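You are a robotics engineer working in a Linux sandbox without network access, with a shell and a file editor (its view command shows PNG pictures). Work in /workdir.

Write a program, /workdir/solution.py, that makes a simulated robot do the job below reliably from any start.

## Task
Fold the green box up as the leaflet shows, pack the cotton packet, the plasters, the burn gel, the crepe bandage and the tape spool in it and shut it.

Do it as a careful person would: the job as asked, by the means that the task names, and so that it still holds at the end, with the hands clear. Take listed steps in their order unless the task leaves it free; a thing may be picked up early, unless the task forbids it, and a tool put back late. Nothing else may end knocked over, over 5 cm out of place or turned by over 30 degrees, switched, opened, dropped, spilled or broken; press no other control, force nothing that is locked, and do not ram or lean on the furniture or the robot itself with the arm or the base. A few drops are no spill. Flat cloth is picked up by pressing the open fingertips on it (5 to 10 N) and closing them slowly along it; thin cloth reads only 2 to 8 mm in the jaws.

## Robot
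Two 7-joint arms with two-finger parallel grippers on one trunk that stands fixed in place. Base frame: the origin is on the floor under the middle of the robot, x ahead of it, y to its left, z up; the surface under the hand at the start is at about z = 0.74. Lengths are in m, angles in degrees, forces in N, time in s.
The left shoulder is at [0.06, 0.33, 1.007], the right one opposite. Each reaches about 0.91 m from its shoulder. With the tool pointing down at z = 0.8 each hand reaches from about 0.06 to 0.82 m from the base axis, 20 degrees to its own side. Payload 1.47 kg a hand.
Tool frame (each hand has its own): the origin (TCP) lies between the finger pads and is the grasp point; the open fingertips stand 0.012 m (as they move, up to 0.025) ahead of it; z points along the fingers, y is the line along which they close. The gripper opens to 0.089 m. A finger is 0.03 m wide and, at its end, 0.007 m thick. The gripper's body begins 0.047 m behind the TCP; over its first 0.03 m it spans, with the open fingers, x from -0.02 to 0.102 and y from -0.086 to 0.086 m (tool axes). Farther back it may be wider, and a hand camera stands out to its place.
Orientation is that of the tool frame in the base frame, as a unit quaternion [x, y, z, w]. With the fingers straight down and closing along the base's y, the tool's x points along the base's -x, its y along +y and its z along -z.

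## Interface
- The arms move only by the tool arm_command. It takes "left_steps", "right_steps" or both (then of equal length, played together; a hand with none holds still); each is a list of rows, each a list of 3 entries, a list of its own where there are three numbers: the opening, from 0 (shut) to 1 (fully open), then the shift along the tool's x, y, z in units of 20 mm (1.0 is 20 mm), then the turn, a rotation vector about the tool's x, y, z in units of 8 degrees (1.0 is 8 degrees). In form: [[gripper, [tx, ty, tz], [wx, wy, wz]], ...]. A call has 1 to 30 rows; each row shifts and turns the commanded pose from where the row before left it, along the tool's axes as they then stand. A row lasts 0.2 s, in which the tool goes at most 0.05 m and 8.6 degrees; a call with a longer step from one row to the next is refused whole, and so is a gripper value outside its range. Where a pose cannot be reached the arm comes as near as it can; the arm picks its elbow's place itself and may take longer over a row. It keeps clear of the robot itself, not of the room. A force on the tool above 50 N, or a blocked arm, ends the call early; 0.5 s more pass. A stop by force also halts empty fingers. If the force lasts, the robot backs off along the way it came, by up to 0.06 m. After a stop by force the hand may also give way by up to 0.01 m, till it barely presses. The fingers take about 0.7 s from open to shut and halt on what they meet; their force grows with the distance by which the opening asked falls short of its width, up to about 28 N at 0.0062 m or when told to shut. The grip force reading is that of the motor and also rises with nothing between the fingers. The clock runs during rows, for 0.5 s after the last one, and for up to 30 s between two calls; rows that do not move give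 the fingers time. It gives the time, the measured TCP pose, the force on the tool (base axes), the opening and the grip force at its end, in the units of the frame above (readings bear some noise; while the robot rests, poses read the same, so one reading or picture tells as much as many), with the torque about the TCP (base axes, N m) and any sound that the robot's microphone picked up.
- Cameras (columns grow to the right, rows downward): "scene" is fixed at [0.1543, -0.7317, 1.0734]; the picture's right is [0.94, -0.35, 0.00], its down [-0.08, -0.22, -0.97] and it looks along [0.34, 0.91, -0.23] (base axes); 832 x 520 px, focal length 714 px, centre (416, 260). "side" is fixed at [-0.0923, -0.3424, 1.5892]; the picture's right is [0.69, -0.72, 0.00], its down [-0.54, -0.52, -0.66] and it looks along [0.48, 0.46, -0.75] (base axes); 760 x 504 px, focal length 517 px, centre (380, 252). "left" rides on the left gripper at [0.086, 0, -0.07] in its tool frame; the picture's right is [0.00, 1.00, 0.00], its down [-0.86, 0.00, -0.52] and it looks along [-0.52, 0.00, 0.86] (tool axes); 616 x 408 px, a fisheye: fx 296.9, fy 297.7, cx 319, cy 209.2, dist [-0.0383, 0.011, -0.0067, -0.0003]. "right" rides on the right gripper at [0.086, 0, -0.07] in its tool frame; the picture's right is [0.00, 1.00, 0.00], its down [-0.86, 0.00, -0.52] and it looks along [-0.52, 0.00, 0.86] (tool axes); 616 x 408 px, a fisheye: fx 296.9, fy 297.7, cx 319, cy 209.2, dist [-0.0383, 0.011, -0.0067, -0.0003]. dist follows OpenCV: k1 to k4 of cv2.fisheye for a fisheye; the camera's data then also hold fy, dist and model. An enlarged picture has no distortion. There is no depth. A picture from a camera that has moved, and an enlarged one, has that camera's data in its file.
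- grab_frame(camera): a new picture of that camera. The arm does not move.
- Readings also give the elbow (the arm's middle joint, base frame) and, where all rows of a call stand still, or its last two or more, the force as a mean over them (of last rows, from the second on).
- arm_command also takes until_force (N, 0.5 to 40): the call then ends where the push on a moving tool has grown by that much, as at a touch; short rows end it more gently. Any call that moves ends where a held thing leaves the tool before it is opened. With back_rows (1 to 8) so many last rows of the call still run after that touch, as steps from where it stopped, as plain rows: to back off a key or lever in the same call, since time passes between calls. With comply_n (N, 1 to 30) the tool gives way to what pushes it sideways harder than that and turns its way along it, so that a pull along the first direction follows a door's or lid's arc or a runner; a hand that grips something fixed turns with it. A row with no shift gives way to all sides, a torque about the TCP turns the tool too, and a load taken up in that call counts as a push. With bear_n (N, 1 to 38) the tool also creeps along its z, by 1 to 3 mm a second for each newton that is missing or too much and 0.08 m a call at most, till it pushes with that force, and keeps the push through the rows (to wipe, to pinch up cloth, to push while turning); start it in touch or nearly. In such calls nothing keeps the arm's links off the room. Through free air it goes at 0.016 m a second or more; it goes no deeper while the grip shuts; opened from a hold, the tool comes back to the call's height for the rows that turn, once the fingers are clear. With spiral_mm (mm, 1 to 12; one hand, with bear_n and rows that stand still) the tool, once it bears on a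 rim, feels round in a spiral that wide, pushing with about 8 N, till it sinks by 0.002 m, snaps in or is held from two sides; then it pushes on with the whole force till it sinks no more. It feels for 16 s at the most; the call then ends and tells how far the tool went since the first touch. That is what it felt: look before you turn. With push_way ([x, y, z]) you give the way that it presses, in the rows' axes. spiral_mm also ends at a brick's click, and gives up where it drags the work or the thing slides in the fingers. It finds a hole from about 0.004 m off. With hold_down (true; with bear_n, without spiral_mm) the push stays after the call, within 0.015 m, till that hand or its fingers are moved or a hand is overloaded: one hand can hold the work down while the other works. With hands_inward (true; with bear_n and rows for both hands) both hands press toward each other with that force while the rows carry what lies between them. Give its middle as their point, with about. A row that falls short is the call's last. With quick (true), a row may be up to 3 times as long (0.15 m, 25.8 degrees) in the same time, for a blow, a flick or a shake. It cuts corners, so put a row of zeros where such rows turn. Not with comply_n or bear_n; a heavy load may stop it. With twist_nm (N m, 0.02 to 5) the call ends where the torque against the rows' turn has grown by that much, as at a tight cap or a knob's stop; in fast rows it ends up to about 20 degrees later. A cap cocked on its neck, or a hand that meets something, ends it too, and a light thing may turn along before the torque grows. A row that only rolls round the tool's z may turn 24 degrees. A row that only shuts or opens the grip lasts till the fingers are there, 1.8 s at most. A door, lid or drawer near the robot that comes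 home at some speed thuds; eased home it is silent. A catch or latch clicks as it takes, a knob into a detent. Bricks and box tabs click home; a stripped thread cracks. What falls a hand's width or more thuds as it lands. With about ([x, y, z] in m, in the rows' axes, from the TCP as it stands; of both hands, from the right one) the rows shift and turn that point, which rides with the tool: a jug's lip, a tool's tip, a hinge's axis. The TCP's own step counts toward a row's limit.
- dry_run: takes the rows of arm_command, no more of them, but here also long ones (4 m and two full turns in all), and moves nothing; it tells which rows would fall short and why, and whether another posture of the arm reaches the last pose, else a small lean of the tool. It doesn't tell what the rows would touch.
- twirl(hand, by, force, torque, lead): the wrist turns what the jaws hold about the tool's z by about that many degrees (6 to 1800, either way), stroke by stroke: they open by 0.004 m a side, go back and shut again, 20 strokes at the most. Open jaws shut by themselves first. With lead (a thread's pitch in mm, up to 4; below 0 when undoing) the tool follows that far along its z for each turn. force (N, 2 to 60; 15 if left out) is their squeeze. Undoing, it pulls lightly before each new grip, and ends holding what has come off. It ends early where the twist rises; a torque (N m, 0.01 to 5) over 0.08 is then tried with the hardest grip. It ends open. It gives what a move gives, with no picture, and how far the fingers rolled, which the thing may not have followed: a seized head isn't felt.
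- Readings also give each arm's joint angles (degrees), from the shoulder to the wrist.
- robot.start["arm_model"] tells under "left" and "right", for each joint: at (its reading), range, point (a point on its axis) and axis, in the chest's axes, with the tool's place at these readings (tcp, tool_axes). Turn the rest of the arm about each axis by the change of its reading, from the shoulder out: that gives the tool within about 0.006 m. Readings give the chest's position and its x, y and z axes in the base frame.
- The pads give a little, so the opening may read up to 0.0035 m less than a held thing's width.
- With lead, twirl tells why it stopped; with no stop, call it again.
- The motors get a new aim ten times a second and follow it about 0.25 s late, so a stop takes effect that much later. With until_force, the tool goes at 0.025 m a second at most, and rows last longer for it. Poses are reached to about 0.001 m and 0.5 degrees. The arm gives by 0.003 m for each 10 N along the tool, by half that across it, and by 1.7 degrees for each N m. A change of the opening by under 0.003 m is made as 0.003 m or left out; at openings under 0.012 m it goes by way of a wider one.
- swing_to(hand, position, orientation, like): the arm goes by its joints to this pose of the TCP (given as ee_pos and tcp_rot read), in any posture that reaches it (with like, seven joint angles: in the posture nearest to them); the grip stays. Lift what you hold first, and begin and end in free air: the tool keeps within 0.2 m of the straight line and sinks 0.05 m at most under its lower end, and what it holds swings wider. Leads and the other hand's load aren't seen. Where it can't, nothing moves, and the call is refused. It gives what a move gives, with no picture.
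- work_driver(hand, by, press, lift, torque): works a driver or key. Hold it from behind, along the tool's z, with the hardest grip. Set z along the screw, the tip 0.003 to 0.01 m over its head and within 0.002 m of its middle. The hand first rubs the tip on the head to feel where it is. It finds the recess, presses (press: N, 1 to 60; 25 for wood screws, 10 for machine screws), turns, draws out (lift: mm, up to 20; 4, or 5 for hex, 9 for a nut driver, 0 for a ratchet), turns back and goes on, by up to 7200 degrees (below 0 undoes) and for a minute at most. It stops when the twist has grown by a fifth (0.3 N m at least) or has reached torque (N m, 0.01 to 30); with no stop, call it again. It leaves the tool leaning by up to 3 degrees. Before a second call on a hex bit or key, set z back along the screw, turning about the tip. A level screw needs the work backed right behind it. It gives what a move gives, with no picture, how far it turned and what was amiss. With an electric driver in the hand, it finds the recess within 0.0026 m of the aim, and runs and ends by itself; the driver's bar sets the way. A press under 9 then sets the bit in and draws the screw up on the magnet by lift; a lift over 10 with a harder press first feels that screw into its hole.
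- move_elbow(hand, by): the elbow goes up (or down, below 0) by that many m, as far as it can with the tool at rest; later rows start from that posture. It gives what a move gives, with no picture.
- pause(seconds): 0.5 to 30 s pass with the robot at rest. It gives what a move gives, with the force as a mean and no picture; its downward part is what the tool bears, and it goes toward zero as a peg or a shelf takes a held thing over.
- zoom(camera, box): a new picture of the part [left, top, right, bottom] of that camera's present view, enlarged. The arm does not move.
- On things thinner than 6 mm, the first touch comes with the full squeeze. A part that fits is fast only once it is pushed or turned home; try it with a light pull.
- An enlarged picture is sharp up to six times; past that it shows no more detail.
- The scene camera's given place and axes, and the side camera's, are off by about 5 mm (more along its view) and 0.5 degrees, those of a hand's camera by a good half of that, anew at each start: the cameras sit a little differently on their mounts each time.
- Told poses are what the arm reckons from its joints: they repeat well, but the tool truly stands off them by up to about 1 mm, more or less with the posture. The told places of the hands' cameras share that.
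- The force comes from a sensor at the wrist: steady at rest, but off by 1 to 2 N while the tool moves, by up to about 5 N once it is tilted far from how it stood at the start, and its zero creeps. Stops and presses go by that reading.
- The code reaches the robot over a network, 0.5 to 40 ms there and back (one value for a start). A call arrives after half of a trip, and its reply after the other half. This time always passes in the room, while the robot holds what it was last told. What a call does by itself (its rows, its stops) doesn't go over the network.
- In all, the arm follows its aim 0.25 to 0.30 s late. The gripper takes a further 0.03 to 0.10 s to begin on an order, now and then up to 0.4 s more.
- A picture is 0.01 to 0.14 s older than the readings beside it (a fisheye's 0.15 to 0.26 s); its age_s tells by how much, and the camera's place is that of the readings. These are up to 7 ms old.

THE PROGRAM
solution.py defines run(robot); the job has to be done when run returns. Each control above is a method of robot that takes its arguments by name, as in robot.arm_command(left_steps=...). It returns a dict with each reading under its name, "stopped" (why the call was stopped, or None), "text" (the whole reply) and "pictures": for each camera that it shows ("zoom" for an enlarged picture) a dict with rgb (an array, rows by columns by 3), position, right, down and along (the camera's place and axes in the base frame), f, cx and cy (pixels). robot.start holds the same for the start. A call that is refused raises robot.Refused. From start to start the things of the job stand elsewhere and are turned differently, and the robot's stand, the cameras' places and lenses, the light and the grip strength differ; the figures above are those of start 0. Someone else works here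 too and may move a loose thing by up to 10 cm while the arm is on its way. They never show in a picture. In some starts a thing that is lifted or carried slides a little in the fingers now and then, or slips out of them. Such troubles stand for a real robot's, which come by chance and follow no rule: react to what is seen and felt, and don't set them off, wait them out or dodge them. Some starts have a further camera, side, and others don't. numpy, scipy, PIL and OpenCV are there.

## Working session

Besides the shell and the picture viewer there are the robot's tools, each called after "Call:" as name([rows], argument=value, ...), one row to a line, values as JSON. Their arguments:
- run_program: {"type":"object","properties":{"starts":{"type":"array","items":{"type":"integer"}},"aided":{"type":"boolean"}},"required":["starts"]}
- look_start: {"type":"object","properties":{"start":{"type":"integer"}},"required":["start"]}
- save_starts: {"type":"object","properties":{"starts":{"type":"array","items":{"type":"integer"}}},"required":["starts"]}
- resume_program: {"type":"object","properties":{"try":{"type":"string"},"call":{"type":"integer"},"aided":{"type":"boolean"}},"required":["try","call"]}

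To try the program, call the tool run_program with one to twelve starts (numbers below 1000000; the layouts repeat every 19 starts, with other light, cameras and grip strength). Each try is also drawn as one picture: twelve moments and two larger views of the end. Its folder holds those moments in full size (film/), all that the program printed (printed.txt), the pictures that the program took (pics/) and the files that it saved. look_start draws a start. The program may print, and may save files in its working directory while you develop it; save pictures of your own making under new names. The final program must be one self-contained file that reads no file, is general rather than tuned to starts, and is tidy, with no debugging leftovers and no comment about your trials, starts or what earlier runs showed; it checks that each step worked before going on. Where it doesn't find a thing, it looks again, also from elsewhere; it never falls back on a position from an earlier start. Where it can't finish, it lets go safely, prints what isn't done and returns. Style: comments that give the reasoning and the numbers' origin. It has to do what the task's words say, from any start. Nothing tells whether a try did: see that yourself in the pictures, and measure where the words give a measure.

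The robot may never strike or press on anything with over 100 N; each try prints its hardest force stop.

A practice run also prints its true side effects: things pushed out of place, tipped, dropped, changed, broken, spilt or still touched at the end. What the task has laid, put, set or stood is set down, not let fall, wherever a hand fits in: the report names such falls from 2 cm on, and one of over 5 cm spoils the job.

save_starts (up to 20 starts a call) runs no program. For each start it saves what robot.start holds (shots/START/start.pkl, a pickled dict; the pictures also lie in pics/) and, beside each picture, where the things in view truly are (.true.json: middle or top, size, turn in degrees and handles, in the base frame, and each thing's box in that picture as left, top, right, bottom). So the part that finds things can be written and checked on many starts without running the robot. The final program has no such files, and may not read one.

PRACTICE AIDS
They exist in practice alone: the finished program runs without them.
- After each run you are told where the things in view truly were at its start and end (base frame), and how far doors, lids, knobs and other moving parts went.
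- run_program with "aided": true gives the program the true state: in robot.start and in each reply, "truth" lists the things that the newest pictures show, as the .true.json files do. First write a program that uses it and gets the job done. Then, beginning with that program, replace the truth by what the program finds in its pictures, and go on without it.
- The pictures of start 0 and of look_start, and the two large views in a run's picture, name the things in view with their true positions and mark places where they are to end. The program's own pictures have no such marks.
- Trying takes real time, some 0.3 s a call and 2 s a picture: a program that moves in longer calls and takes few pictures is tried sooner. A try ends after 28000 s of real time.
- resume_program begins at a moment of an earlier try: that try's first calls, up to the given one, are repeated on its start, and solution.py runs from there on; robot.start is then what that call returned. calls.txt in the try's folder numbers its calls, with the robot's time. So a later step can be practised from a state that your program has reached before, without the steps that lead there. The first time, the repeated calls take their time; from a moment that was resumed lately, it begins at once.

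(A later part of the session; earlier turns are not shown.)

```bash
cd /workdir && wc -l src/*.py && cat src/p1_geometry.py src/p4*.py
```

```text
  176 src/p1_geometry.py
  180 src/p2_vision.py
   83 src/p3_goods.py
  130 src/p4_arms.py
  157 src/p5_work.py
  327 src/p6_fold.py
  128 src/p7_pack.py
 1181 total
"""Fold a card mailer box, pack five first-aid goods into it and shut it.

Lengths are in mm, angles in degrees, forces in N.

Box frame: the origin is on the table under the middle of the box's floor, u points to the lid, v to the left,
z up. A hand pose is [x, y, z, yaw, tilt about x, tilt about y, opening] in the base frame. Its point is the
middle between the fingertips, because the tips do the folding and move against the TCP as the jaws open.
"""
import re
from typing import NamedTuple

import cv2
import numpy as np
from scipy.spatial.transform import Rotation

# A hand is named by the sign of its side, so that one routine serves both sides and -hand is the other hand.
LEFT, RIGHT = 1, -1
HANDS = (LEFT, RIGHT)
SIDE = {LEFT: "left", RIGHT: "right"}
OPEN = 89.0  # the jaws' full opening
TABLE = 740.0  # the table's height as told; it is checked by touch


class Mishap(Exception):
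    """A step went wrong in a way that another try may mend."""


class GiveUp(Exception):
    """The job cannot be finished."""


def sind(angle):
    return np.sin(np.radians(angle))


def cosd(angle):
    return np.cos(np.radians(angle))


def heading(angle):
    return np.array([cosd(angle), sind(angle)])


def rotation(vector):
    return Rotation.from_rotvec(vector, degrees=True).as_matrix()


def about_z(angle):
    return rotation([0, 0, angle])


# ---------------------------------------------------------------------------------------------------------------
# The hand's shape


def tool_axes(yaw, tilt_x=0, tilt_y=0):
    """The tool's axes as columns. At yaw 0 the fingers point down and the camera is on the robot's side."""
    return rotation([tilt_x, tilt_y, 0]) @ about_z(yaw) @ np.diag([-1.0, 1.0, -1.0])


def tip_lead(opening):
    """How far the tips stand ahead of the TCP: they ride on 55 mm links, 12 mm ahead when open, 25 at most."""
    return np.sqrt(55 ** 2 - (opening / 2 - 9) ** 2) - 29.75


def hand_blocks(opening):
    """Boxes (low corner, high corner) that enclose the hand, in tool axes from the middle of the tips."""
    pad, body, links = opening / 2, -tip_lead(opening) - 47, 60 + 26 * opening / OPEN
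    return np.array([
        [[-15, pad, -39], [15, pad + 13, 0]],  # the fingers
        [[-15, -pad - 13, -39], [15, -pad, 0]],
        [[-15, pad, -60], [15, pad + 35, -30]],  # their knuckles
        [[-15, -pad - 35, -60], [15, -pad, -30]],
        [[-17, -links, -105], [17, links, -55]],  # the links
        [[-38, -52, body - 110], [38, 52, body]],  # the body
        [[30, -22, body - 60], [102, 22, body - 5]],  # the camera
        [[-60, -25, body - 85], [0, 25, body - 30]],  # its clamp
        [[-42, -42, body - 230], [42, 42, body - 110]],  # the wrist
    ])


CAMERA_BLOCK = 6
BLOCK_SKIN = np.array([p for p in np.ndindex(7, 7, 7) if 0 in p or 6 in p]) / 6


def hand_gap(first, second):
    """The least distance between two hands at these poses."""
    gap = np.inf
    for one, other in ((first, second), (second, first)):
        blocks = hand_blocks(one[6])
        skin = (blocks[:, :1] + BLOCK_SKIN * (blocks[:, 1:] - blocks[:, :1])).reshape(-1, 3)
        skin = (skin @ tool_axes(*one[3:6]).T + one[:3] - other[:3]) @ tool_axes(*other[3:6])
        blocks = hand_blocks(other[6])
        outside = np.maximum(blocks[:, :1] - skin, skin - blocks[:, 1:])
        gap = min(gap, (np.linalg.norm(np.maximum(outside, 0), axis=2) + np.minimum(outside.max(2), 0)).min())
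    return gap


# ---------------------------------------------------------------------------------------------------------------
# The box's shape. The creases and cut edges of the flat blank were measured in rectified pictures of it.

CARD = 3.0  # the card's thickness
HALF_DEPTH, HALF_WIDTH = 77.0, 96.3  # the floor, from its middle to its creases
WALL = 52.4  # front and back wall, crease to crease
WALL_TOP, INNER_WALL = 7.3, 51.2
SIDE_WALL, EAR_HINGE = 53.7, 73.3
LID, WING_HINGE, WING, FLAP = 143.6, 91.7, 45.8, 46.2
LID_HINGE = HALF_DEPTH + WALL
FLAP_HINGE = LID_HINGE + LID


def blank():
    """name: (parent, a point of the crease, the direction away from the parent, outline), parents first."""
    def band(u0, half0, u1, half1):
        return [(u0, half0), (u1, half1), (u1, -half1), (u0, -half0)]

    top = -HALF_DEPTH - WALL
    inner = top - WALL_TOP
    panels = {
        "floor": (None, None, None, band(-HALF_DEPTH, HALF_WIDTH, HALF_DEPTH, HALF_WIDTH)),
        "front wall": ("floor", (-HALF_DEPTH, 0), (-1, 0), band(-HALF_DEPTH, 96.5, top, 96.5)),
        "wall top": ("front wall", (top, 0), (-1, 0), band(top, 94, inner, 94)),
        "inner wall": ("wall top", (inner, 0), (-1, 0), band(inner, 94, inner - INNER_WALL, 94)),
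        "back wall": ("floor", (HALF_DEPTH, 0), (1, 0), band(HALF_DEPTH, 96.5, LID_HINGE, 96.5)),
        "lid": ("back wall", (LID_HINGE, 0), (1, 0), band(LID_HINGE, WING_HINGE, FLAP_HINGE, WING_HINGE)),
        "flap": ("lid", (FLAP_HINGE, 0), (1, 0), band(FLAP_HINGE, 87, FLAP_HINGE + FLAP, 76)),
    }
    rim = HALF_WIDTH + SIDE_WALL
    side = np.array([(-EAR_HINGE, HALF_WIDTH), (-EAR_HINGE, rim), (EAR_HINGE, rim), (EAR_HINGE, HALF_WIDTH)])
    ear = np.array([(EAR_HINGE, 100), (133.5, 100), (133.5, 137.5), (113, 148), (EAR_HINGE, 148)])
    wing = np.array([(136, WING_HINGE), (139.5, 103), (147, 112.5), (166, 127), (188, WING_HINGE + WING),
                     (250, WING_HINGE + WING), (267, WING_HINGE)])
    for s, name in SIDE.items():
        panels[f"{name} side"] = ("floor", (0, s * HALF_WIDTH), (0, s), side * (1, s))
        panels[f"{name} front ear"] = (f"{name} side", (-EAR_HINGE, 0), (-1, 0), ear * (-1, s))
        panels[f"{name} back ear"] = (f"{name} side", (EAR_HINGE, 0), (1, 0), ear * (1, s))
        panels[f"{name} wing"] = ("lid", (0, s * WING_HINGE), (0, s), wing * (1, s))
    return panels


def densify(outline, step=5.0):
    """Points all along a closed outline, since a fisheye bends its straight edges."""
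    corners = np.asarray(outline, float)
    return np.vstack([np.linspace(a, b, int(np.linalg.norm(b - a) / step) + 1, endpoint=False)
                      for a, b in zip(corners, np.roll(corners, -1, axis=0))])


PANELS = blank()
OUTLINES = {name: densify(panel[3]) for name, panel in PANELS.items()}


def panel_frames(state):
    """name: (axes, origin) that take a point of the flat blank to the base frame.

    The state holds x, y, yaw and table, each crease's angle, and "tipped": 1 while the back wall lies on the
    table and carries the tray in the air, else 0.
    """
    def folded(frame, crease, outward, angle):
        axes, origin = frame
        turn, point = rotation(np.array([outward[1], -outward[0], 0.0]) * angle), np.array([*crease, 0.0])
        return axes @ turn, origin + axes @ (point - turn @ point)

    lying = about_z(state["yaw"]), np.array([state["x"], state["y"], state["table"] + CARD / 2])
    frames = {"floor": folded(lying, (HALF_DEPTH, 0), (-1, 0), state["tipped"] * state["back wall"])}
    for name, (parent, crease, outward, _) in PANELS.items():
        if parent:
            frames[name] = folded(frames[parent], crease, outward, state[name])
    return frames


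def faces(state, eye):
    """name: the outline of that face of each panel which is turned to the eye. Cut edges are not green."""
    return {name: OUTLINES[name] @ axes[:, :2].T + origin + axes[:, 2] * np.sign((eye - origin) @ axes[:, 2]) * CARD / 2
            for name, (axes, origin) in panel_frames(state).items()}


# ---------------------------------------------------------------------------------------------------------------
# Moving the arms

ROW_TIME, ROWS_PER_CALL = 0.2, 30


def blend(start, end, count):
    """count poses that lead evenly from start (left out) to end."""
    return list(np.linspace(start, end, count + 1)[1:])


class Arms:
    """Turns ways, given as lists of absolute hand poses, into the robot's relative rows."""

    def __init__(self, robot):
        self.robot, self.reading = robot, robot.start
        self.aim = {hand: np.array([0, 0, 0, 0, 0, 0, min(self.width(hand), OPEN)]) for hand in HANDS}
        self.zero = {hand: np.zeros(3) for hand in HANDS}
        self.settle(HANDS)

    def width(self, hand):
        return self.reading[f"{SIDE[hand]}_grip_width"] * 1000

    def force(self, hand):
        return np.array(self.reading[f"{SIDE[hand]}_force"]) - self.zero[hand]

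    def measured(self, hand):
        """The hand's pose by its readings, with the opening as asked and the yaw counted on from the aim's."""
        axes, aim = Rotation.from_quat(self.reading[f"{SIDE[hand]}_tcp_rot"]).as_matrix(), self.aim[hand]
        hinge = np.cross([0, 0, -1], axes[:, 2])
        tilt = hinge / (np.linalg.norm(hinge) + 1e-12) * np.degrees(np.arctan2(np.linalg.norm(hinge), -axes[2, 2]))
        closing = rotation(-tilt) @ axes[:, 1]
        yaw = aim[3] + (np.degrees(np.arctan2(-closing[0], closing[1])) - aim[3] + 180) % 360 - 180
        tips = np.array(self.reading[f"{SIDE[hand]}_ee_pos"]) * 1000 + axes[:, 2] * tip_lead(aim[6])
        return np.array([*tips, yaw, *tilt[:2], aim[6]])

    def settle(self, hands):
        """For hands at rest in free air: drop what error the relative rows have gathered, and zero the force."""
        for hand in hands:
            self.aim[hand] = self.measured(hand)
            self.zero[hand] += self.force(hand)

    def pause(self, seconds):
        self.reading = self.robot.pause(seconds=seconds)

    def view(self, hand):
        picture = self.robot.grab_frame(camera=SIDE[hand])["pictures"][SIDE[hand]]
        return View(hand, picture, {each: self.measured(each) for each in HANDS})

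    @staticmethod
    def tcp(pose):
        axes = tool_axes(*pose[3:6])
        return pose[:3] - axes[:, 2] * tip_lead(pose[6]), axes

    def rows(self, hand, poses):
        rows, (place, axes) = [], self.tcp(self.aim[hand])
        for pose in poses:
            new_place, new_axes = self.tcp(pose)
            turn = Rotation.from_matrix(axes.T @ new_axes).as_rotvec(degrees=True)
            rows.append([float(np.clip(pose[6] / OPEN, 0, 1)), ((new_place - place) @ axes / 20).tolist(), (turn / 8).tolist()])
            place, axes = new_place, new_axes
        return rows

    def move(self, ways, speed=200, turn=40, carrying=False, **options):
        """Lead the hands along their ways in step. Returns False if a touch or a lost load ended the move."""
        ways = {hand: np.vstack([self.aim[hand], way]) for hand, way in ways.items()}
        steps = {hand: [] for hand in ways}
        for leg in range(1, max(map(len, ways.values()))):
            ends = {hand: way[np.minimum([leg - 1, leg], len(way) - 1)] for hand, way in ways.items()}
            seconds = max(max(np.linalg.norm((b - a)[:3]) / speed, 1.05 * np.linalg.norm((b - a)[3:6]) / turn)
                          for a, b in ends.values())
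            for hand, (a, b) in ends.items():
                steps[hand] += blend(a, b, int(seconds / ROW_TIME) + 1)
        while any(steps.values()):
            call = {hand: poses[:ROWS_PER_CALL] for hand, poses in steps.items()}
            idle = {hand: self.aim[hand] for hand in HANDS if hand not in call}
            self.reading = self.robot.arm_command(**{f"{SIDE[hand]}_steps": self.rows(hand, poses)
                                                     for hand, poses in call.items()}, **options)
            self.aim.update({hand: poses[-1] for hand, poses in call.items()})
            stop, done = self.reading["stopped"], ROWS_PER_CALL
            short = [key for key in self.reading if "out of reach" in key]
            if stop or short:
                self.aim = {hand: self.measured(hand) for hand in HANDS}
            if short:
                raise Mishap(f"{short[0]}: {self.reading[short[0]]}")
            if stop and "left the tool" in stop and not carrying:
                # Card that springs off a finger counts as a lost load. The stop also eases the other hand,
                # so that takes up its hold again before the move goes on.
                done = int(re.search(r"row (\d+)", stop).group(1)) - 1
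                if idle:
                    self.move(idle)
            elif stop and ("left the tool" in stop or "as was asked" in stop):
                return False
            elif stop:
                raise Mishap(stop)
            steps = {hand: poses[done:] for hand, poses in steps.items()}
        return True

    def travel(self, goals, height):
        """Rise to height and go to above the goals, swerving outward as far as it takes to keep the hands apart."""
        def high(pose, hand, swerve=0):
            if hand not in goals:
                return self.aim[hand]
            return np.array([pose[0], pose[1] + swerve * (0.5 if hand == LEFT else -1), max(pose[2], height), *pose[3:]])

        def way(hand, swerve):
            start, goal = self.aim[hand], goals.get(hand)
            middle = [high(start, hand, swerve), high(goal, hand, swerve)] if swerve else []
            return [high(start, hand), *middle, high(goal, hand)]

        for swerve in range(0, 201, 40):
            left, right = ([pose for a, b in zip(poses, poses[1:]) for pose in np.linspace(a, b, 12)]
                           for poses in (way(LEFT, swerve), way(RIGHT, swerve)))
            gaps = [hand_gap(*pair) for pair in zip(left, right)]
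            if min(gaps) > min(20, gaps[0] - 2, gaps[-1] - 2):
                self.move({hand: way(hand, swerve) for hand in goals})
                return
        raise Mishap("the hands cannot pass each other")

    def swing(self, hand, pose):
        """Go to a pose with the elbow straight up and the wrist unflipped, where all joints have most room."""
        place, axes = self.tcp(pose)
        bearing = np.degrees(np.arctan2(330 - hand * place[1], place[0] - 60))  # inward, from the shoulder
        self.reading = self.robot.swing_to(
            hand=SIDE[hand], position=(place / 1000).tolist(), orientation=Rotation.from_matrix(axes).as_quat().tolist(),
            like=[float(bearing), 5, 0, 115, 0, 60, float(hand * pose[3] + bearing - 180)])
        self.aim[hand] = np.array([*pose[:6], self.aim[hand][6]])
        self.settle([hand])
```

```bash
cd /workdir && cat src/p5*.py src/p6*.py
```

```text
# ---------------------------------------------------------------------------------------------------------------
# Working in the box's frame

# Yaws as seen from a hand's own side; the wrists have most room between these two.
AHEAD = 180  # the camera points ahead and the jaws close along v
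OUTWARD = 265  # the camera points away from the other hand and the jaws close along u


def pose(u, v, z, yaw, lean=(0, 0), opening=0.0, at=(0, 0, 0)):
    """A pose in the box frame. The hand's top leans toward (u, v) by lean; at is the tool point put there."""
    tilt = (-lean[1], lean[0])
    return np.array([*(np.array([u, v, z]) - tool_axes(yaw, *tilt) @ at), yaw, *tilt, opening])


def shifted(start, u=0.0, v=0.0, z=0.0, opening=None):
    return np.array([*(start[:3] + (u, v, z)), *start[3:6], start[6] if opening is None else opening])


def watching(hand):
    """Where an idle hand is out of the way and sees the box."""
    return pose(80, hand * 200, 170, hand * AHEAD, opening=30)


class Bench:
    """Knows where the box is and how it is folded, and moves the hands relative to it."""

    def __init__(self, robot):
        self.arms = Arms(robot)
        self.state = {"x": 400.0, "y": 0.0, "yaw": 0.0, "table": TABLE, "tipped": 0,
                      **dict.fromkeys(PANELS, 0.0), **dict.fromkeys(MOUNTS, 0.0)}
        self.creases = {}  # name: (the angle at which a folded crease should rest, by how much it may differ)
        self.views = []

    def to_base(self, local):
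        turn, origin = about_z(self.state["yaw"]), [self.state[key] for key in ("x", "y", "table")]
        return np.array([*(turn @ local[:3] + origin), local[3] + self.state["yaw"], *(turn[:2, :2] @ local[4:6]), local[6]])

    def to_box(self, base):
        turn, origin = about_z(self.state["yaw"]), [self.state[key] for key in ("x", "y", "table")]
        return np.array([*((base[:3] - origin) @ turn), base[3] - self.state["yaw"], *(base[4:6] @ turn[:2, :2]), base[6]])

    def aim(self, hand):
        return self.to_box(self.arms.aim[hand])

    def here(self, hand):
        return self.to_box(self.arms.measured(hand))

    def force(self, hand):
        return self.arms.force(hand) @ about_z(self.state["yaw"])

    def move_both(self, ways, **options):
        return self.arms.move({hand: [self.to_base(p) for p in np.atleast_2d(way)] for hand, way in ways.items()}, **options)

    def move(self, hand, way, **options):
        return self.move_both({hand: way}, **options)

    def safe_height(self):
        """35 mm over the box's highest point, and over a standing wall in any case."""
        top = max(face[:, 2].max() for face in faces(self.state, np.zeros(3)).values()) - self.state["table"]
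        return max(top, WALL + CARD) + 35

    def travel(self, goals):
        self.arms.travel({hand: self.to_base(goal) for hand, goal in goals.items()}, self.state["table"] + self.safe_height())

    def approach(self, goals):
        """Go to poses next to the card, with a last look from just above them: the box may have been moved."""
        for _ in range(4):
            self.travel(goals)
            self.look()
            self.arms.settle(goals)
            if all(np.linalg.norm((self.aim(hand) - goal)[:2]) < 10 for hand, goal in goals.items()):
                self.move_both({hand: [shifted(goal, z=self.aim(hand)[2] - goal[2]), goal] for hand, goal in goals.items()}, speed=120)
                return
        raise Mishap("the box keeps moving")

    def hold(self, hand, contact, force):
        """Press on the card at contact, then shed the side load that would shift the box on letting go."""
        corner = 12 * abs(tool_axes(*contact[3:6])[2, 0])  # a leaning finger touches with its corner first
        self.move(hand, shifted(contact, z=corner - 0.3 * force), speed=40)  # the arm gives 0.3 mm/N
        for _ in range(3):
            error = self.force(hand) - (0, 0, force)
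            if np.abs(error).max() < 2.5:
                break
            self.move(hand, shifted(self.aim(hand), *np.clip(0.55 * error, -6, 6)))  # arm, pads and card: 0.55 mm/N
        if self.force(hand)[2] < force / 2:
            raise Mishap(f"the {SIDE[hand]} hand has no hold on the box")

    def let_go(self, hand):
        """Unload a pressing hand where it is, so that it does not flick the card, and lift it."""
        rest = np.array([*self.here(hand)[:3], *self.aim(hand)[3:]])
        self.move(hand, [rest, shifted(rest, z=25)])

    def expect(self, angles, spread=3.0):
        self.creases.update({name: (angle, spread) for name, angle in angles.items()})
        self.state.update(angles)

    def take_views(self):
        self.arms.pause(0.5)  # a fisheye picture is up to 0.26 s old
        self.views = [self.arms.view(hand) for hand in HANDS]

    def fit_views(self, guess):
        """Fit from this guess; the result is kept if most of the outline agrees with it."""
        guess = {**guess, **{name: angle for name, (angle, _) in self.creases.items()}}
        state, agreement = fit(self.views, guess, {"x": 5, "y": 5, "yaw": 2, **{name: spread for name, (_, spread) in self.creases.items()}})
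        if agreement > 0.7:
            self.state = state
        return agreement > 0.7

    def look(self, doubts=()):
        """Measure the box anew. Each doubt is a list of other ways in which some creases may have ended."""
        for overview in (None, *OVERVIEWS):
            if overview:
                self.arms.travel(overview, self.state["table"] + self.safe_height())
            self.take_views()
            for search in (False, True):
                guess = self.state
                for _ in range(2 * search):
                    guess = search_place(self.views, guess, np.arange(-45, 46, 3.0))
                if doubts:
                    guess = fit(self.views, guess, {"x": 5, "y": 5, "yaw": 2})[0]
                for others in doubts:
                    guess = search_angles(self.views, guess, [{}, *others])
                    self.creases.update({name: (guess[name], self.creases[name][1]) for name in others[0]})
                if self.fit_views(guess):
                    return
        raise GiveUp("the box is not to be seen as it should be")

    def find_blank(self):
        """Find the flat blank, and use it as a gauge for how the hand cameras sit on their mounts.

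        A mounting error turns with the hand and the blank does not, so views at three yaws tell them apart.
        """
        self.take_views()
        views = self.views
        for hand in HANDS:
            self.arms.swing(hand, OVERVIEWS[0][hand])
        for overview in OVERVIEWS * 2:
            self.arms.travel(overview, TABLE)
            self.take_views()
            views = views[-4:] + self.views
            if len(views) == 6:
                guess = search_place(self.views, self.state, np.arange(-180, 180, 4.0))
                state, agreement = fit(views, guess, {"x": 10, "y": 10, "yaw": 3, **MOUNTS})
                if agreement > 0.85:
                    self.state = state
                    return
        raise GiveUp("the flat green box was not found")


def overview(x, y_left, y_right, z, yaw):
    return {hand: np.array([x, y, TABLE + z, hand * yaw, 0, 0, OPEN]) for hand, y in ((LEFT, y_left), (RIGHT, y_right))}


# Poses in the base frame from which the two cameras cover the table within the arms' common reach.
OVERVIEWS = [overview(440, 270, -10, 220, AHEAD), overview(440, 270, 30, 190, 255), overview(380, 300, -60, 300, 130)]


# ---------------------------------------------------------------------------------------------------------------
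# Folding. A crease keeps about two thirds of what it is bent beyond 11 degrees, so a wall that is to stand
# upright by itself is bent to about 160 degrees and held there for a while. The pads grip the card too well to
# slide on it, so every fingertip follows the arc of the spot that it touches.

# Places (x, y, yaw) to which the box is brought so that both arms reach the panels that come next.
FOR_SIDES, FOR_FRONT, FOR_BACK, FOR_PACKING = (400, 205, -14), (435, 175, -7), (265, 195, -2), (390, 155, 0)


class Crease:
    """Poses for the pad of an open hand's outer finger, in the upright plane across a crease."""

    def __init__(self, point, bearing, yaw):
        self.point, self.out, self.yaw = np.array(point), heading(bearing), yaw
        self.outer = np.sign(tool_axes(yaw)[:2, 1] @ self.out)

    def pad(self, out, z, lean=3, opening=OPEN):
        return pose(*(self.point + self.out * out), z, self.yaw, lean * self.out, opening, (0, self.outer * opening / 2, 0))


def front_point(wall, top, distance):
    """(u, z) of the point that far beyond the front wall's upper crease, with its two creases at these angles."""
    return np.array([-HALF_DEPTH, CARD / 2]) + (WALL * heading(wall) + distance * heading(wall + top)) * (-1, 1)


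def tipped_point(u, z, angle):
    """(u, z) of a point of the tray when the tray is tipped up about the back wall's crease."""
    return np.array([HALF_DEPTH, CARD / 2]) + about_z(-angle)[:2, :2] @ (u - HALF_DEPTH, z - CARD / 2)


def far_pad(u, z, lean, opening, v=0):
    """The left hand with its jaws along u, leaning toward the robot, and the tip of its far pad at (u, z)."""
    return pose(u, v, z, 270, (-lean, 0), opening, (0, opening / 2, 0))


class Folder(Bench):
    def insist(self, what, step, *arguments, tries=3):
        """Repeat a step, which returns whether its result is right, till it is."""
        for _ in range(tries):
            try:
                if step(*arguments):
                    return
                print(f"Not right yet: {what}.")
            except Mishap as mishap:
                print(f"Trouble with {what}: {mishap}")
                self.withdraw()
        raise GiveUp(f"{what} failed")

    def withdraw(self):
        """Release whatever the jaws pinch and lift both hands straight up."""
        loose = {hand: shifted(self.here(hand), opening=min(self.arms.width(hand) + 12, OPEN)) for hand in HANDS}
        self.move_both(loose)
        self.travel(loose)

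    def check(self, *doubts):
        """Lift both hands off the card and look at what it does by itself."""
        self.travel({hand: self.aim(hand) for hand in HANDS})
        self.look(doubts)

    def is_at(self, place):
        return np.hypot(self.state["x"] - place[0], self.state["y"] - place[1]) < 10 and abs(self.state["yaw"] - place[2]) < 3

    def take_along(self, hand, place, speed):
        """Move a hand that has hold of the box so that the box comes to this place."""
        held = self.aim(hand)
        self.state.update(zip(("x", "y", "yaw"), place))
        return self.move(hand, held, speed=speed, turn=15, carrying=True)

    def drag_blank(self, place):
        """Two fingertips far apart grip the card better than the table does, and can turn it as well."""
        contact = pose(50, 0, CARD, OUTWARD, opening=OPEN)
        self.approach({LEFT: shifted(contact, z=12), RIGHT: shifted(watching(RIGHT), v=-40)})
        self.hold(LEFT, contact, 28)
        self.take_along(LEFT, place, 50)
        self.let_go(LEFT)
        self.check()
        return self.is_at(place)

    def slide_box(self, place):
        """Take the standing right side between the jaws and slide the box by it."""
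        grip = pose(0, -HALF_WIDTH, 32, -AHEAD, opening=30)
        self.approach({LEFT: watching(LEFT), RIGHT: grip})
        self.move(RIGHT, shifted(grip, opening=0))
        self.take_along(RIGHT, place, 80)
        self.move(RIGHT, shifted(self.aim(RIGHT), opening=30))
        self.check()
        return self.is_at(place)

    def lift_edge(self, hand, crease, length, angle, push):
        """Raise a flat panel by friction: a pad presses its cut edge toward the crease and rises with it.

        No fingertip gets under card that lies flat. Returns the radius at which the pad is aimed in the end.
        """
        for _ in range(4):
            radius, reached = length - 6, 0
            self.move(hand, [crease.pad(length + 8, 12), crease.pad(length + 8, -1.5), crease.pad(radius, -1.5),
                             crease.pad(radius, 3)], speed=40)
            for step in (np.degrees(3 / length), *np.linspace(0, angle, 5)[1:]):
                pressed = self.force(hand) @ (*(crease.out * cosd(reached)), sind(reached))
                if pressed < 2 and reached > 5:
                    break
                radius, reached = max(length - 24, radius - np.clip(0.6 * (push - pressed), -2, 5)), step
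                sag = np.clip(self.aim(hand)[2] - self.here(hand)[2], 0, 5)
                self.move(hand, crease.pad(radius * cosd(step), radius * sind(step) + sag), speed=40)
            if self.force(hand)[:2] @ crease.out > 2 and reached == angle:
                return radius
            self.move(hand, [crease.pad(*(length + 8) * heading(reached)), crease.pad(length + 8, 0.6 * length * sind(reached)),
                             crease.pad(length + 8, 8)], speed=100)
        raise Mishap("the card's edge slips off the pad")

    def loosen(self, hand, crease, length, angle, push):
        """Lift a panel and let it down again: its edge then stays about a fingertip's height off the table."""
        radius = self.lift_edge(hand, crease, length, angle, push)
        way = [crease.pad(*r * heading(share * angle)) for share, r in ((0.75, radius + 6), (0.5, length - 2), (0.3, length + 3))]
        self.move(hand, [*way, crease.pad(length + 7, 8)], speed=40)

    def bend_up(self, name, hand, crease, length, contact, lift, bend, seconds):
        """Fold a panel up from the table to the angle bend, while the other hand presses at contact."""
        self.approach({hand: crease.pad(length + 8, 15), -hand: shifted(contact, z=17)})
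        self.hold(-hand, contact, 27)
        if self.state[name] < 15:
            self.loosen(hand, crease, length, lift, 10)
        arc = [crease.pad(*(0.78 * length * heading(a) + (0, CARD / 2)), np.interp(a, [0, 30], [25, 30]),
                          np.interp(a, [50, 110], [OPEN, 30])) for a in (*range(10, bend, 15), bend)]
        self.expect({name: 0.65 * (bend - 15)}, 5)
        self.move(hand, [crease.pad(length + 5, 5, 25), *arc], speed=60)
        self.arms.pause(seconds)
        self.move(hand, [crease.pad(-20, length - 8, 30, 30), crease.pad(20, length + 11, 20, 30)], speed=80)
        self.let_go(-hand)

    def raise_side(self, hand):
        name, ears = f"{SIDE[hand]} side", [f"{SIDE[hand]} {end} ear" for end in ("front", "back")]
        contact = pose(0, -55 if hand == LEFT else 35, CARD, -hand * OUTWARD, (0, -hand * 21))
        self.bend_up(name, hand, Crease((0, hand * HALF_WIDTH), hand * 90, hand * AHEAD), SIDE_WALL, contact, 42, 163, 10)
        self.expect(dict.fromkeys(ears, -35), 5)  # bending a side so far splays its ears outward
        self.check([{name: a, **dict.fromkeys(ears, e)} for a in range(0, 121, 10) for e in (0, -35)])
        return 80 < self.state[name] < 110

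    def swing_ear(self, hand, end, contact, force):
        """Sweep an ear inward with the shut fingers, 46 mm from its upright crease; end is -1 in front, 1 behind."""
        def beside(angle):
            along, behind = heading(angle) * (end, -hand), heading(angle)[::-1] * (end, hand)
            tips = np.array([end * EAR_HINGE, hand * (HALF_WIDTH + 1.2)]) + 46 * along + 16.5 * behind
            return pose(*tips, 10, hand * AHEAD, 8 * behind)  # 16.5 mm is the radius of the shut fingers

        name = f"{SIDE[hand]} {'back' if end > 0 else 'front'} ear"
        self.approach({hand: beside(-60), -hand: shifted(contact, z=17)})
        self.hold(-hand, contact, force)
        self.move(hand, [beside(a) for a in np.linspace(-45, 168, 15)], speed=80)
        self.arms.pause(1)
        self.move(hand, [beside(a) for a in np.linspace(150, 80, 4)], speed=100)
        self.let_go(-hand)
        self.expect({name: 89}, 4)
        if end < 0:
            self.expect({f"{SIDE[hand]} side": 86}, 4)
        self.check([{name: a} for a in range(-45, 76, 15)])
        return self.state[name] > 70

    def fold_front_ear(self, hand):
        return self.swing_ear(hand, -1, pose(30, -hand * 33, CARD, -hand * OUTWARD, (5, -hand * 20)), 20)

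    def fold_back_ear(self, hand):
        if hand == LEFT:
            return self.swing_ear(hand, 1, pose(160, -70, CARD, -AHEAD, (0, -15)), 27)
        return self.swing_ear(hand, 1, pose(215, 45, CARD, OUTWARD, (0, 21)), 27)

    def square_sides(self):
        """Folding the ears has pushed the sides outward, which lifts the ears into the inner wall's way."""
        def beside(v):
            return {hand: pose(0, hand * (v + 15), 30, 90 + 180 * hand, (0, 4 * hand), OPEN) for hand in HANDS}

        self.approach(beside(HALF_WIDTH + 19))
        self.move_both(beside(HALF_WIDTH), speed=30)
        self.move_both(beside(HALF_WIDTH + 14))
        self.expect({"left side": 91, "right side": 91}, 4)
        self.check()
        return all(87 < self.state[f"{SIDE[hand]} side"] < 100 for hand in HANDS)

    FLOOR_HOLD = pose(55, -25, CARD, -90, (22, -10))  # the right hand, leaning away from the front wall
    FRONT_DOUBTS = [{"front wall": a, "wall top": b} for a in range(0, 91, 10) for b in range(0, 111, 15)]

    def curl_front(self):
        """Lift the front strip by its edge and curl it, so that both creases of the front wall take a set."""
        crease, length = Crease((-HALF_DEPTH, 0), 180, 270), WALL + WALL_TOP + INNER_WALL

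        def near_edge(wall, top, lean, opening=OPEN):
            u, z = front_point(wall, top, 56)
            return crease.pad(-HALF_DEPTH - u - 4, z - 2, lean, opening)

        self.approach({LEFT: crease.pad(length + 7, 15), RIGHT: shifted(self.FLOOR_HOLD, z=17)})
        self.hold(RIGHT, self.FLOOR_HOLD, 27)
        self.loosen(LEFT, crease, length, 32, 10)
        self.lift_edge(LEFT, crease, length, 26, 8)
        self.move(LEFT, [near_edge(*w) for w in ((16, 42, 3), (22, 55, 3), (32, 68, 6), (45, 80, 10), (60, 95, 15, 70))], speed=40, turn=15)
        self.arms.pause(4)
        self.move(LEFT, [near_edge(45, 70, 10), near_edge(30, 50, 5), crease.pad(100, 85)], speed=80)
        self.let_go(RIGHT)
        self.expect({"front wall": 33, "wall top": 49}, 6)
        self.check(self.FRONT_DOUBTS)
        return self.state["front wall"] > 22 and self.state["wall top"] > 30

    def raise_front(self):
        """Push the front wall upright with the back of a finger, 10 mm under its upper crease."""
        def behind(wall, lean):
            u, z = front_point(wall, 0, 0)
            return far_pad(u - 9 + 10 * sind(lean), z - 10 - 7 * sind(lean), lean, 20)

        self.approach({LEFT: far_pad(-160, 18, 10, 20), RIGHT: shifted(self.FLOOR_HOLD, z=17)})
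        self.hold(RIGHT, self.FLOOR_HOLD, 27)
        self.move(LEFT, [behind(wall, 14) for wall in (33, 45, 60, 75, 88)], speed=50)
        self.arms.pause(4)
        self.move(LEFT, [behind(60, 14), far_pad(-150, 32, 10, 20)], speed=80)
        self.let_go(RIGHT)
        self.expect({"front wall": 49, "wall top": 49}, 6)
        self.check(self.FRONT_DOUBTS)
        return self.state["front wall"] > 38

    def roll_front(self):
        """Roll the inner wall over the ears, pinch it flat against the front wall and press its tabs home."""
        def on_strip(wall, top, lean):
            u, z = front_point(wall, top, 48) - 2 * heading(wall + top)[::-1]
            return far_pad(u - 6, z - 6 * sind(lean), lean, 70)

        def on_inner_wall(angle, radius, lean):
            """The far finger turns the inner wall down; the near one stays just outside the front wall."""
            u, z = (-HALF_DEPTH + WALL_TOP, WALL + 1) + radius * heading(-angle) + CARD / 2 * heading(90 - angle)
            span = u + HALF_DEPTH + CARD / 2
            return far_pad(u, z, lean, max(span / cosd(lean), span * cosd(lean) + (z - 54) * sind(lean)) + 1)

        wall, top = self.state["front wall"], self.state["wall top"]
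        self.approach({LEFT: shifted(on_strip(wall, top, 8), u=-14), RIGHT: shifted(self.FLOOR_HOLD, z=17)})
        self.hold(RIGHT, self.FLOOR_HOLD, 27)
        self.move(LEFT, [on_strip(*w) for w in ((wall, top, 10), (62, 68, 14), (72, 80, 18), (80, 90, 20))], speed=40, turn=20)
        self.move(LEFT, [on_inner_wall(*w) for w in ((-2, 44, 20), (20, 44, 14), (40, 43, 4), (62, 43, -6))], speed=30, turn=20)

        # Pinched low down, the tabs are driven over the floor to their slots; pinched higher, they jam on it.
        z = self.here(LEFT)[2]
        for u, lean in ((-68, 6), (-71, 3), (-73, 0)):
            self.move(LEFT, pose(u, 0, z, 270, (lean, 0)), speed=25, turn=15)
        flat = self.arms.width(LEFT) < 13  # three layers of card; a jammed wall reads 16 or more

        # The inner finger keeps the wall pressed flat while the jaws open, and drags it down into the slots.
        u, _, z = self.here(LEFT)[:3] + (0.1 * self.force(LEFT)[0], 0, 0)
        self.move(LEFT, [pose(u - 3.5, 0, z, 270, opening=4), pose(u - 6.5, 0, z, 270, opening=15)], speed=15)
        self.move(LEFT, pose(u - 6.5, 0, z - 7, 270, opening=15), speed=20)
        self.move(LEFT, pose(u, 0, z - 3, 270, opening=26))
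        self.move(LEFT, [pose(u, 0, 66, 270, opening=26), pose(u, 0, 66, 270), pose(u, 0, 62, 270)])
        self.move(LEFT, pose(u + 2, 0, WALL - 8, 270), speed=30)  # 11 mm under the wall's top makes about 27 N
        self.let_go(LEFT)
        self.let_go(RIGHT)
        self.expect({"front wall": 90, "wall top": 92, "inner wall": 87, "left side": 91, "right side": 91}, 1)
        self.check([{"front wall": a, "wall top": b, "inner wall": 55} for a in range(40, 81, 10) for b in (50, 70)])
        return flat and self.state["front wall"] > 85

    def tip_tray(self):
        """Fold the back crease by tipping the tray up, so that lid and wings still lie flat for their turn."""
        def against(angle, depth):
            u, z = tipped_point(-HALF_DEPTH - CARD / 2 + depth, 33, angle)
            return pose(u, -45, z, -AHEAD, (-4, -min(15, angle / 4)), OPEN, (15, 0, 0))

        contact = pose(215, 45, CARD, OUTWARD, (0, 21))
        self.approach({LEFT: shifted(contact, z=17), RIGHT: against(0, -10)})
        self.hold(LEFT, contact, 27)
        self.move(RIGHT, against(0, 4), speed=60)
        self.move(RIGHT, [against(a, np.interp(a, [50, 89], [4, 2])) for a in np.linspace(0, 89, 10)], speed=60)
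        self.arms.pause(8)
        self.move(RIGHT, [against(*w) for w in ((80, 2), (70, 1), (60, 0), (52, -2), (52, -25))], speed=60)
        self.let_go(LEFT)
        self.state["tipped"] = 1
        self.expect({"back wall": 42})
        self.check([{"back wall": a} for a in range(0, 61, 6)])
        return self.state["back wall"] > 30

    def raise_wing(self, hand):
        name = f"{SIDE[hand]} wing"
        contact = pose(215, -65 if hand == LEFT else 45, CARD, -hand * OUTWARD, (0, -hand * 21))
        self.bend_up(name, hand, Crease((215, hand * WING_HINGE), hand * 90, hand * AHEAD), WING, contact, 48, 154, 10)
        self.check([{name: a} for a in range(0, 121, 10)])
        return 87 < self.state[name] < 105  # a wing that leans outward would land on the side wall

    def raise_flap(self):
        """Only to about 55 degrees: its spring against the inner wall is all that will keep the lid shut."""
        contact = pose(195, -38, CARD, -OUTWARD, (-5, -20))
        self.bend_up("flap", LEFT, Crease((FLAP_HINGE, 38), 0, 270), FLAP, contact, 48, 105, 1)
        self.check([{"flap": a} for a in range(0, 91, 10)])
        return self.state["flap"] > 42

    def lower_tray(self, place):
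        """Slide the tipped box to its place by the right side, and turn the tray back onto its floor."""
        def grip(angle, opening=0):
            u, z = tipped_point(0, 32, angle)
            return pose(u, -HALF_WIDTH, z, -AHEAD, (angle - 15, 0), opening)

        angle = self.state["back wall"] * self.state["tipped"]
        self.approach({LEFT: watching(LEFT), RIGHT: grip(angle, 34)})
        self.move(RIGHT, grip(angle))
        self.take_along(RIGHT, place, 80)
        self.move(RIGHT, [grip(a) for a in np.linspace(angle, 0, 5)[1:]], speed=60, turn=20, carrying=True)
        self.move(RIGHT, shifted(self.aim(RIGHT), opening=34))
        self.state["tipped"] = 0
        self.expect({"back wall": 39})
        self.expect({"lid": 0}, 1)
        self.check()
        return self.is_at(place)

    def fold(self):
        """The leaflet's steps, up to where the lid goes down."""
        self.insist("bringing the blank into reach", self.drag_blank, FOR_SIDES)
        for hand in HANDS:
            self.insist(f"raising the {SIDE[hand]} side", self.raise_side, hand)
        self.insist("bringing the front into reach", self.slide_box, FOR_FRONT)
        for hand in (RIGHT, LEFT):
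            self.insist(f"folding in the {SIDE[hand]} front ear", self.fold_front_ear, hand)
        self.insist("squaring the sides", self.square_sides)
        self.insist("creasing the front wall", self.curl_front)
        self.insist("raising the front wall", self.raise_front)
        self.insist("locking the inner wall", self.roll_front)
        self.insist("bringing the back into reach", self.slide_box, FOR_BACK)
        for hand in HANDS:
            self.insist(f"folding in the {SIDE[hand]} back ear", self.fold_back_ear, hand)
        self.insist("folding the back wall", self.tip_tray)
        for hand in HANDS:
            self.insist(f"raising the {SIDE[hand]} wing", self.raise_wing, hand)
        self.insist("creasing the flap", self.raise_flap)
        self.insist("setting the tray down", self.lower_tray, FOR_PACKING)
```

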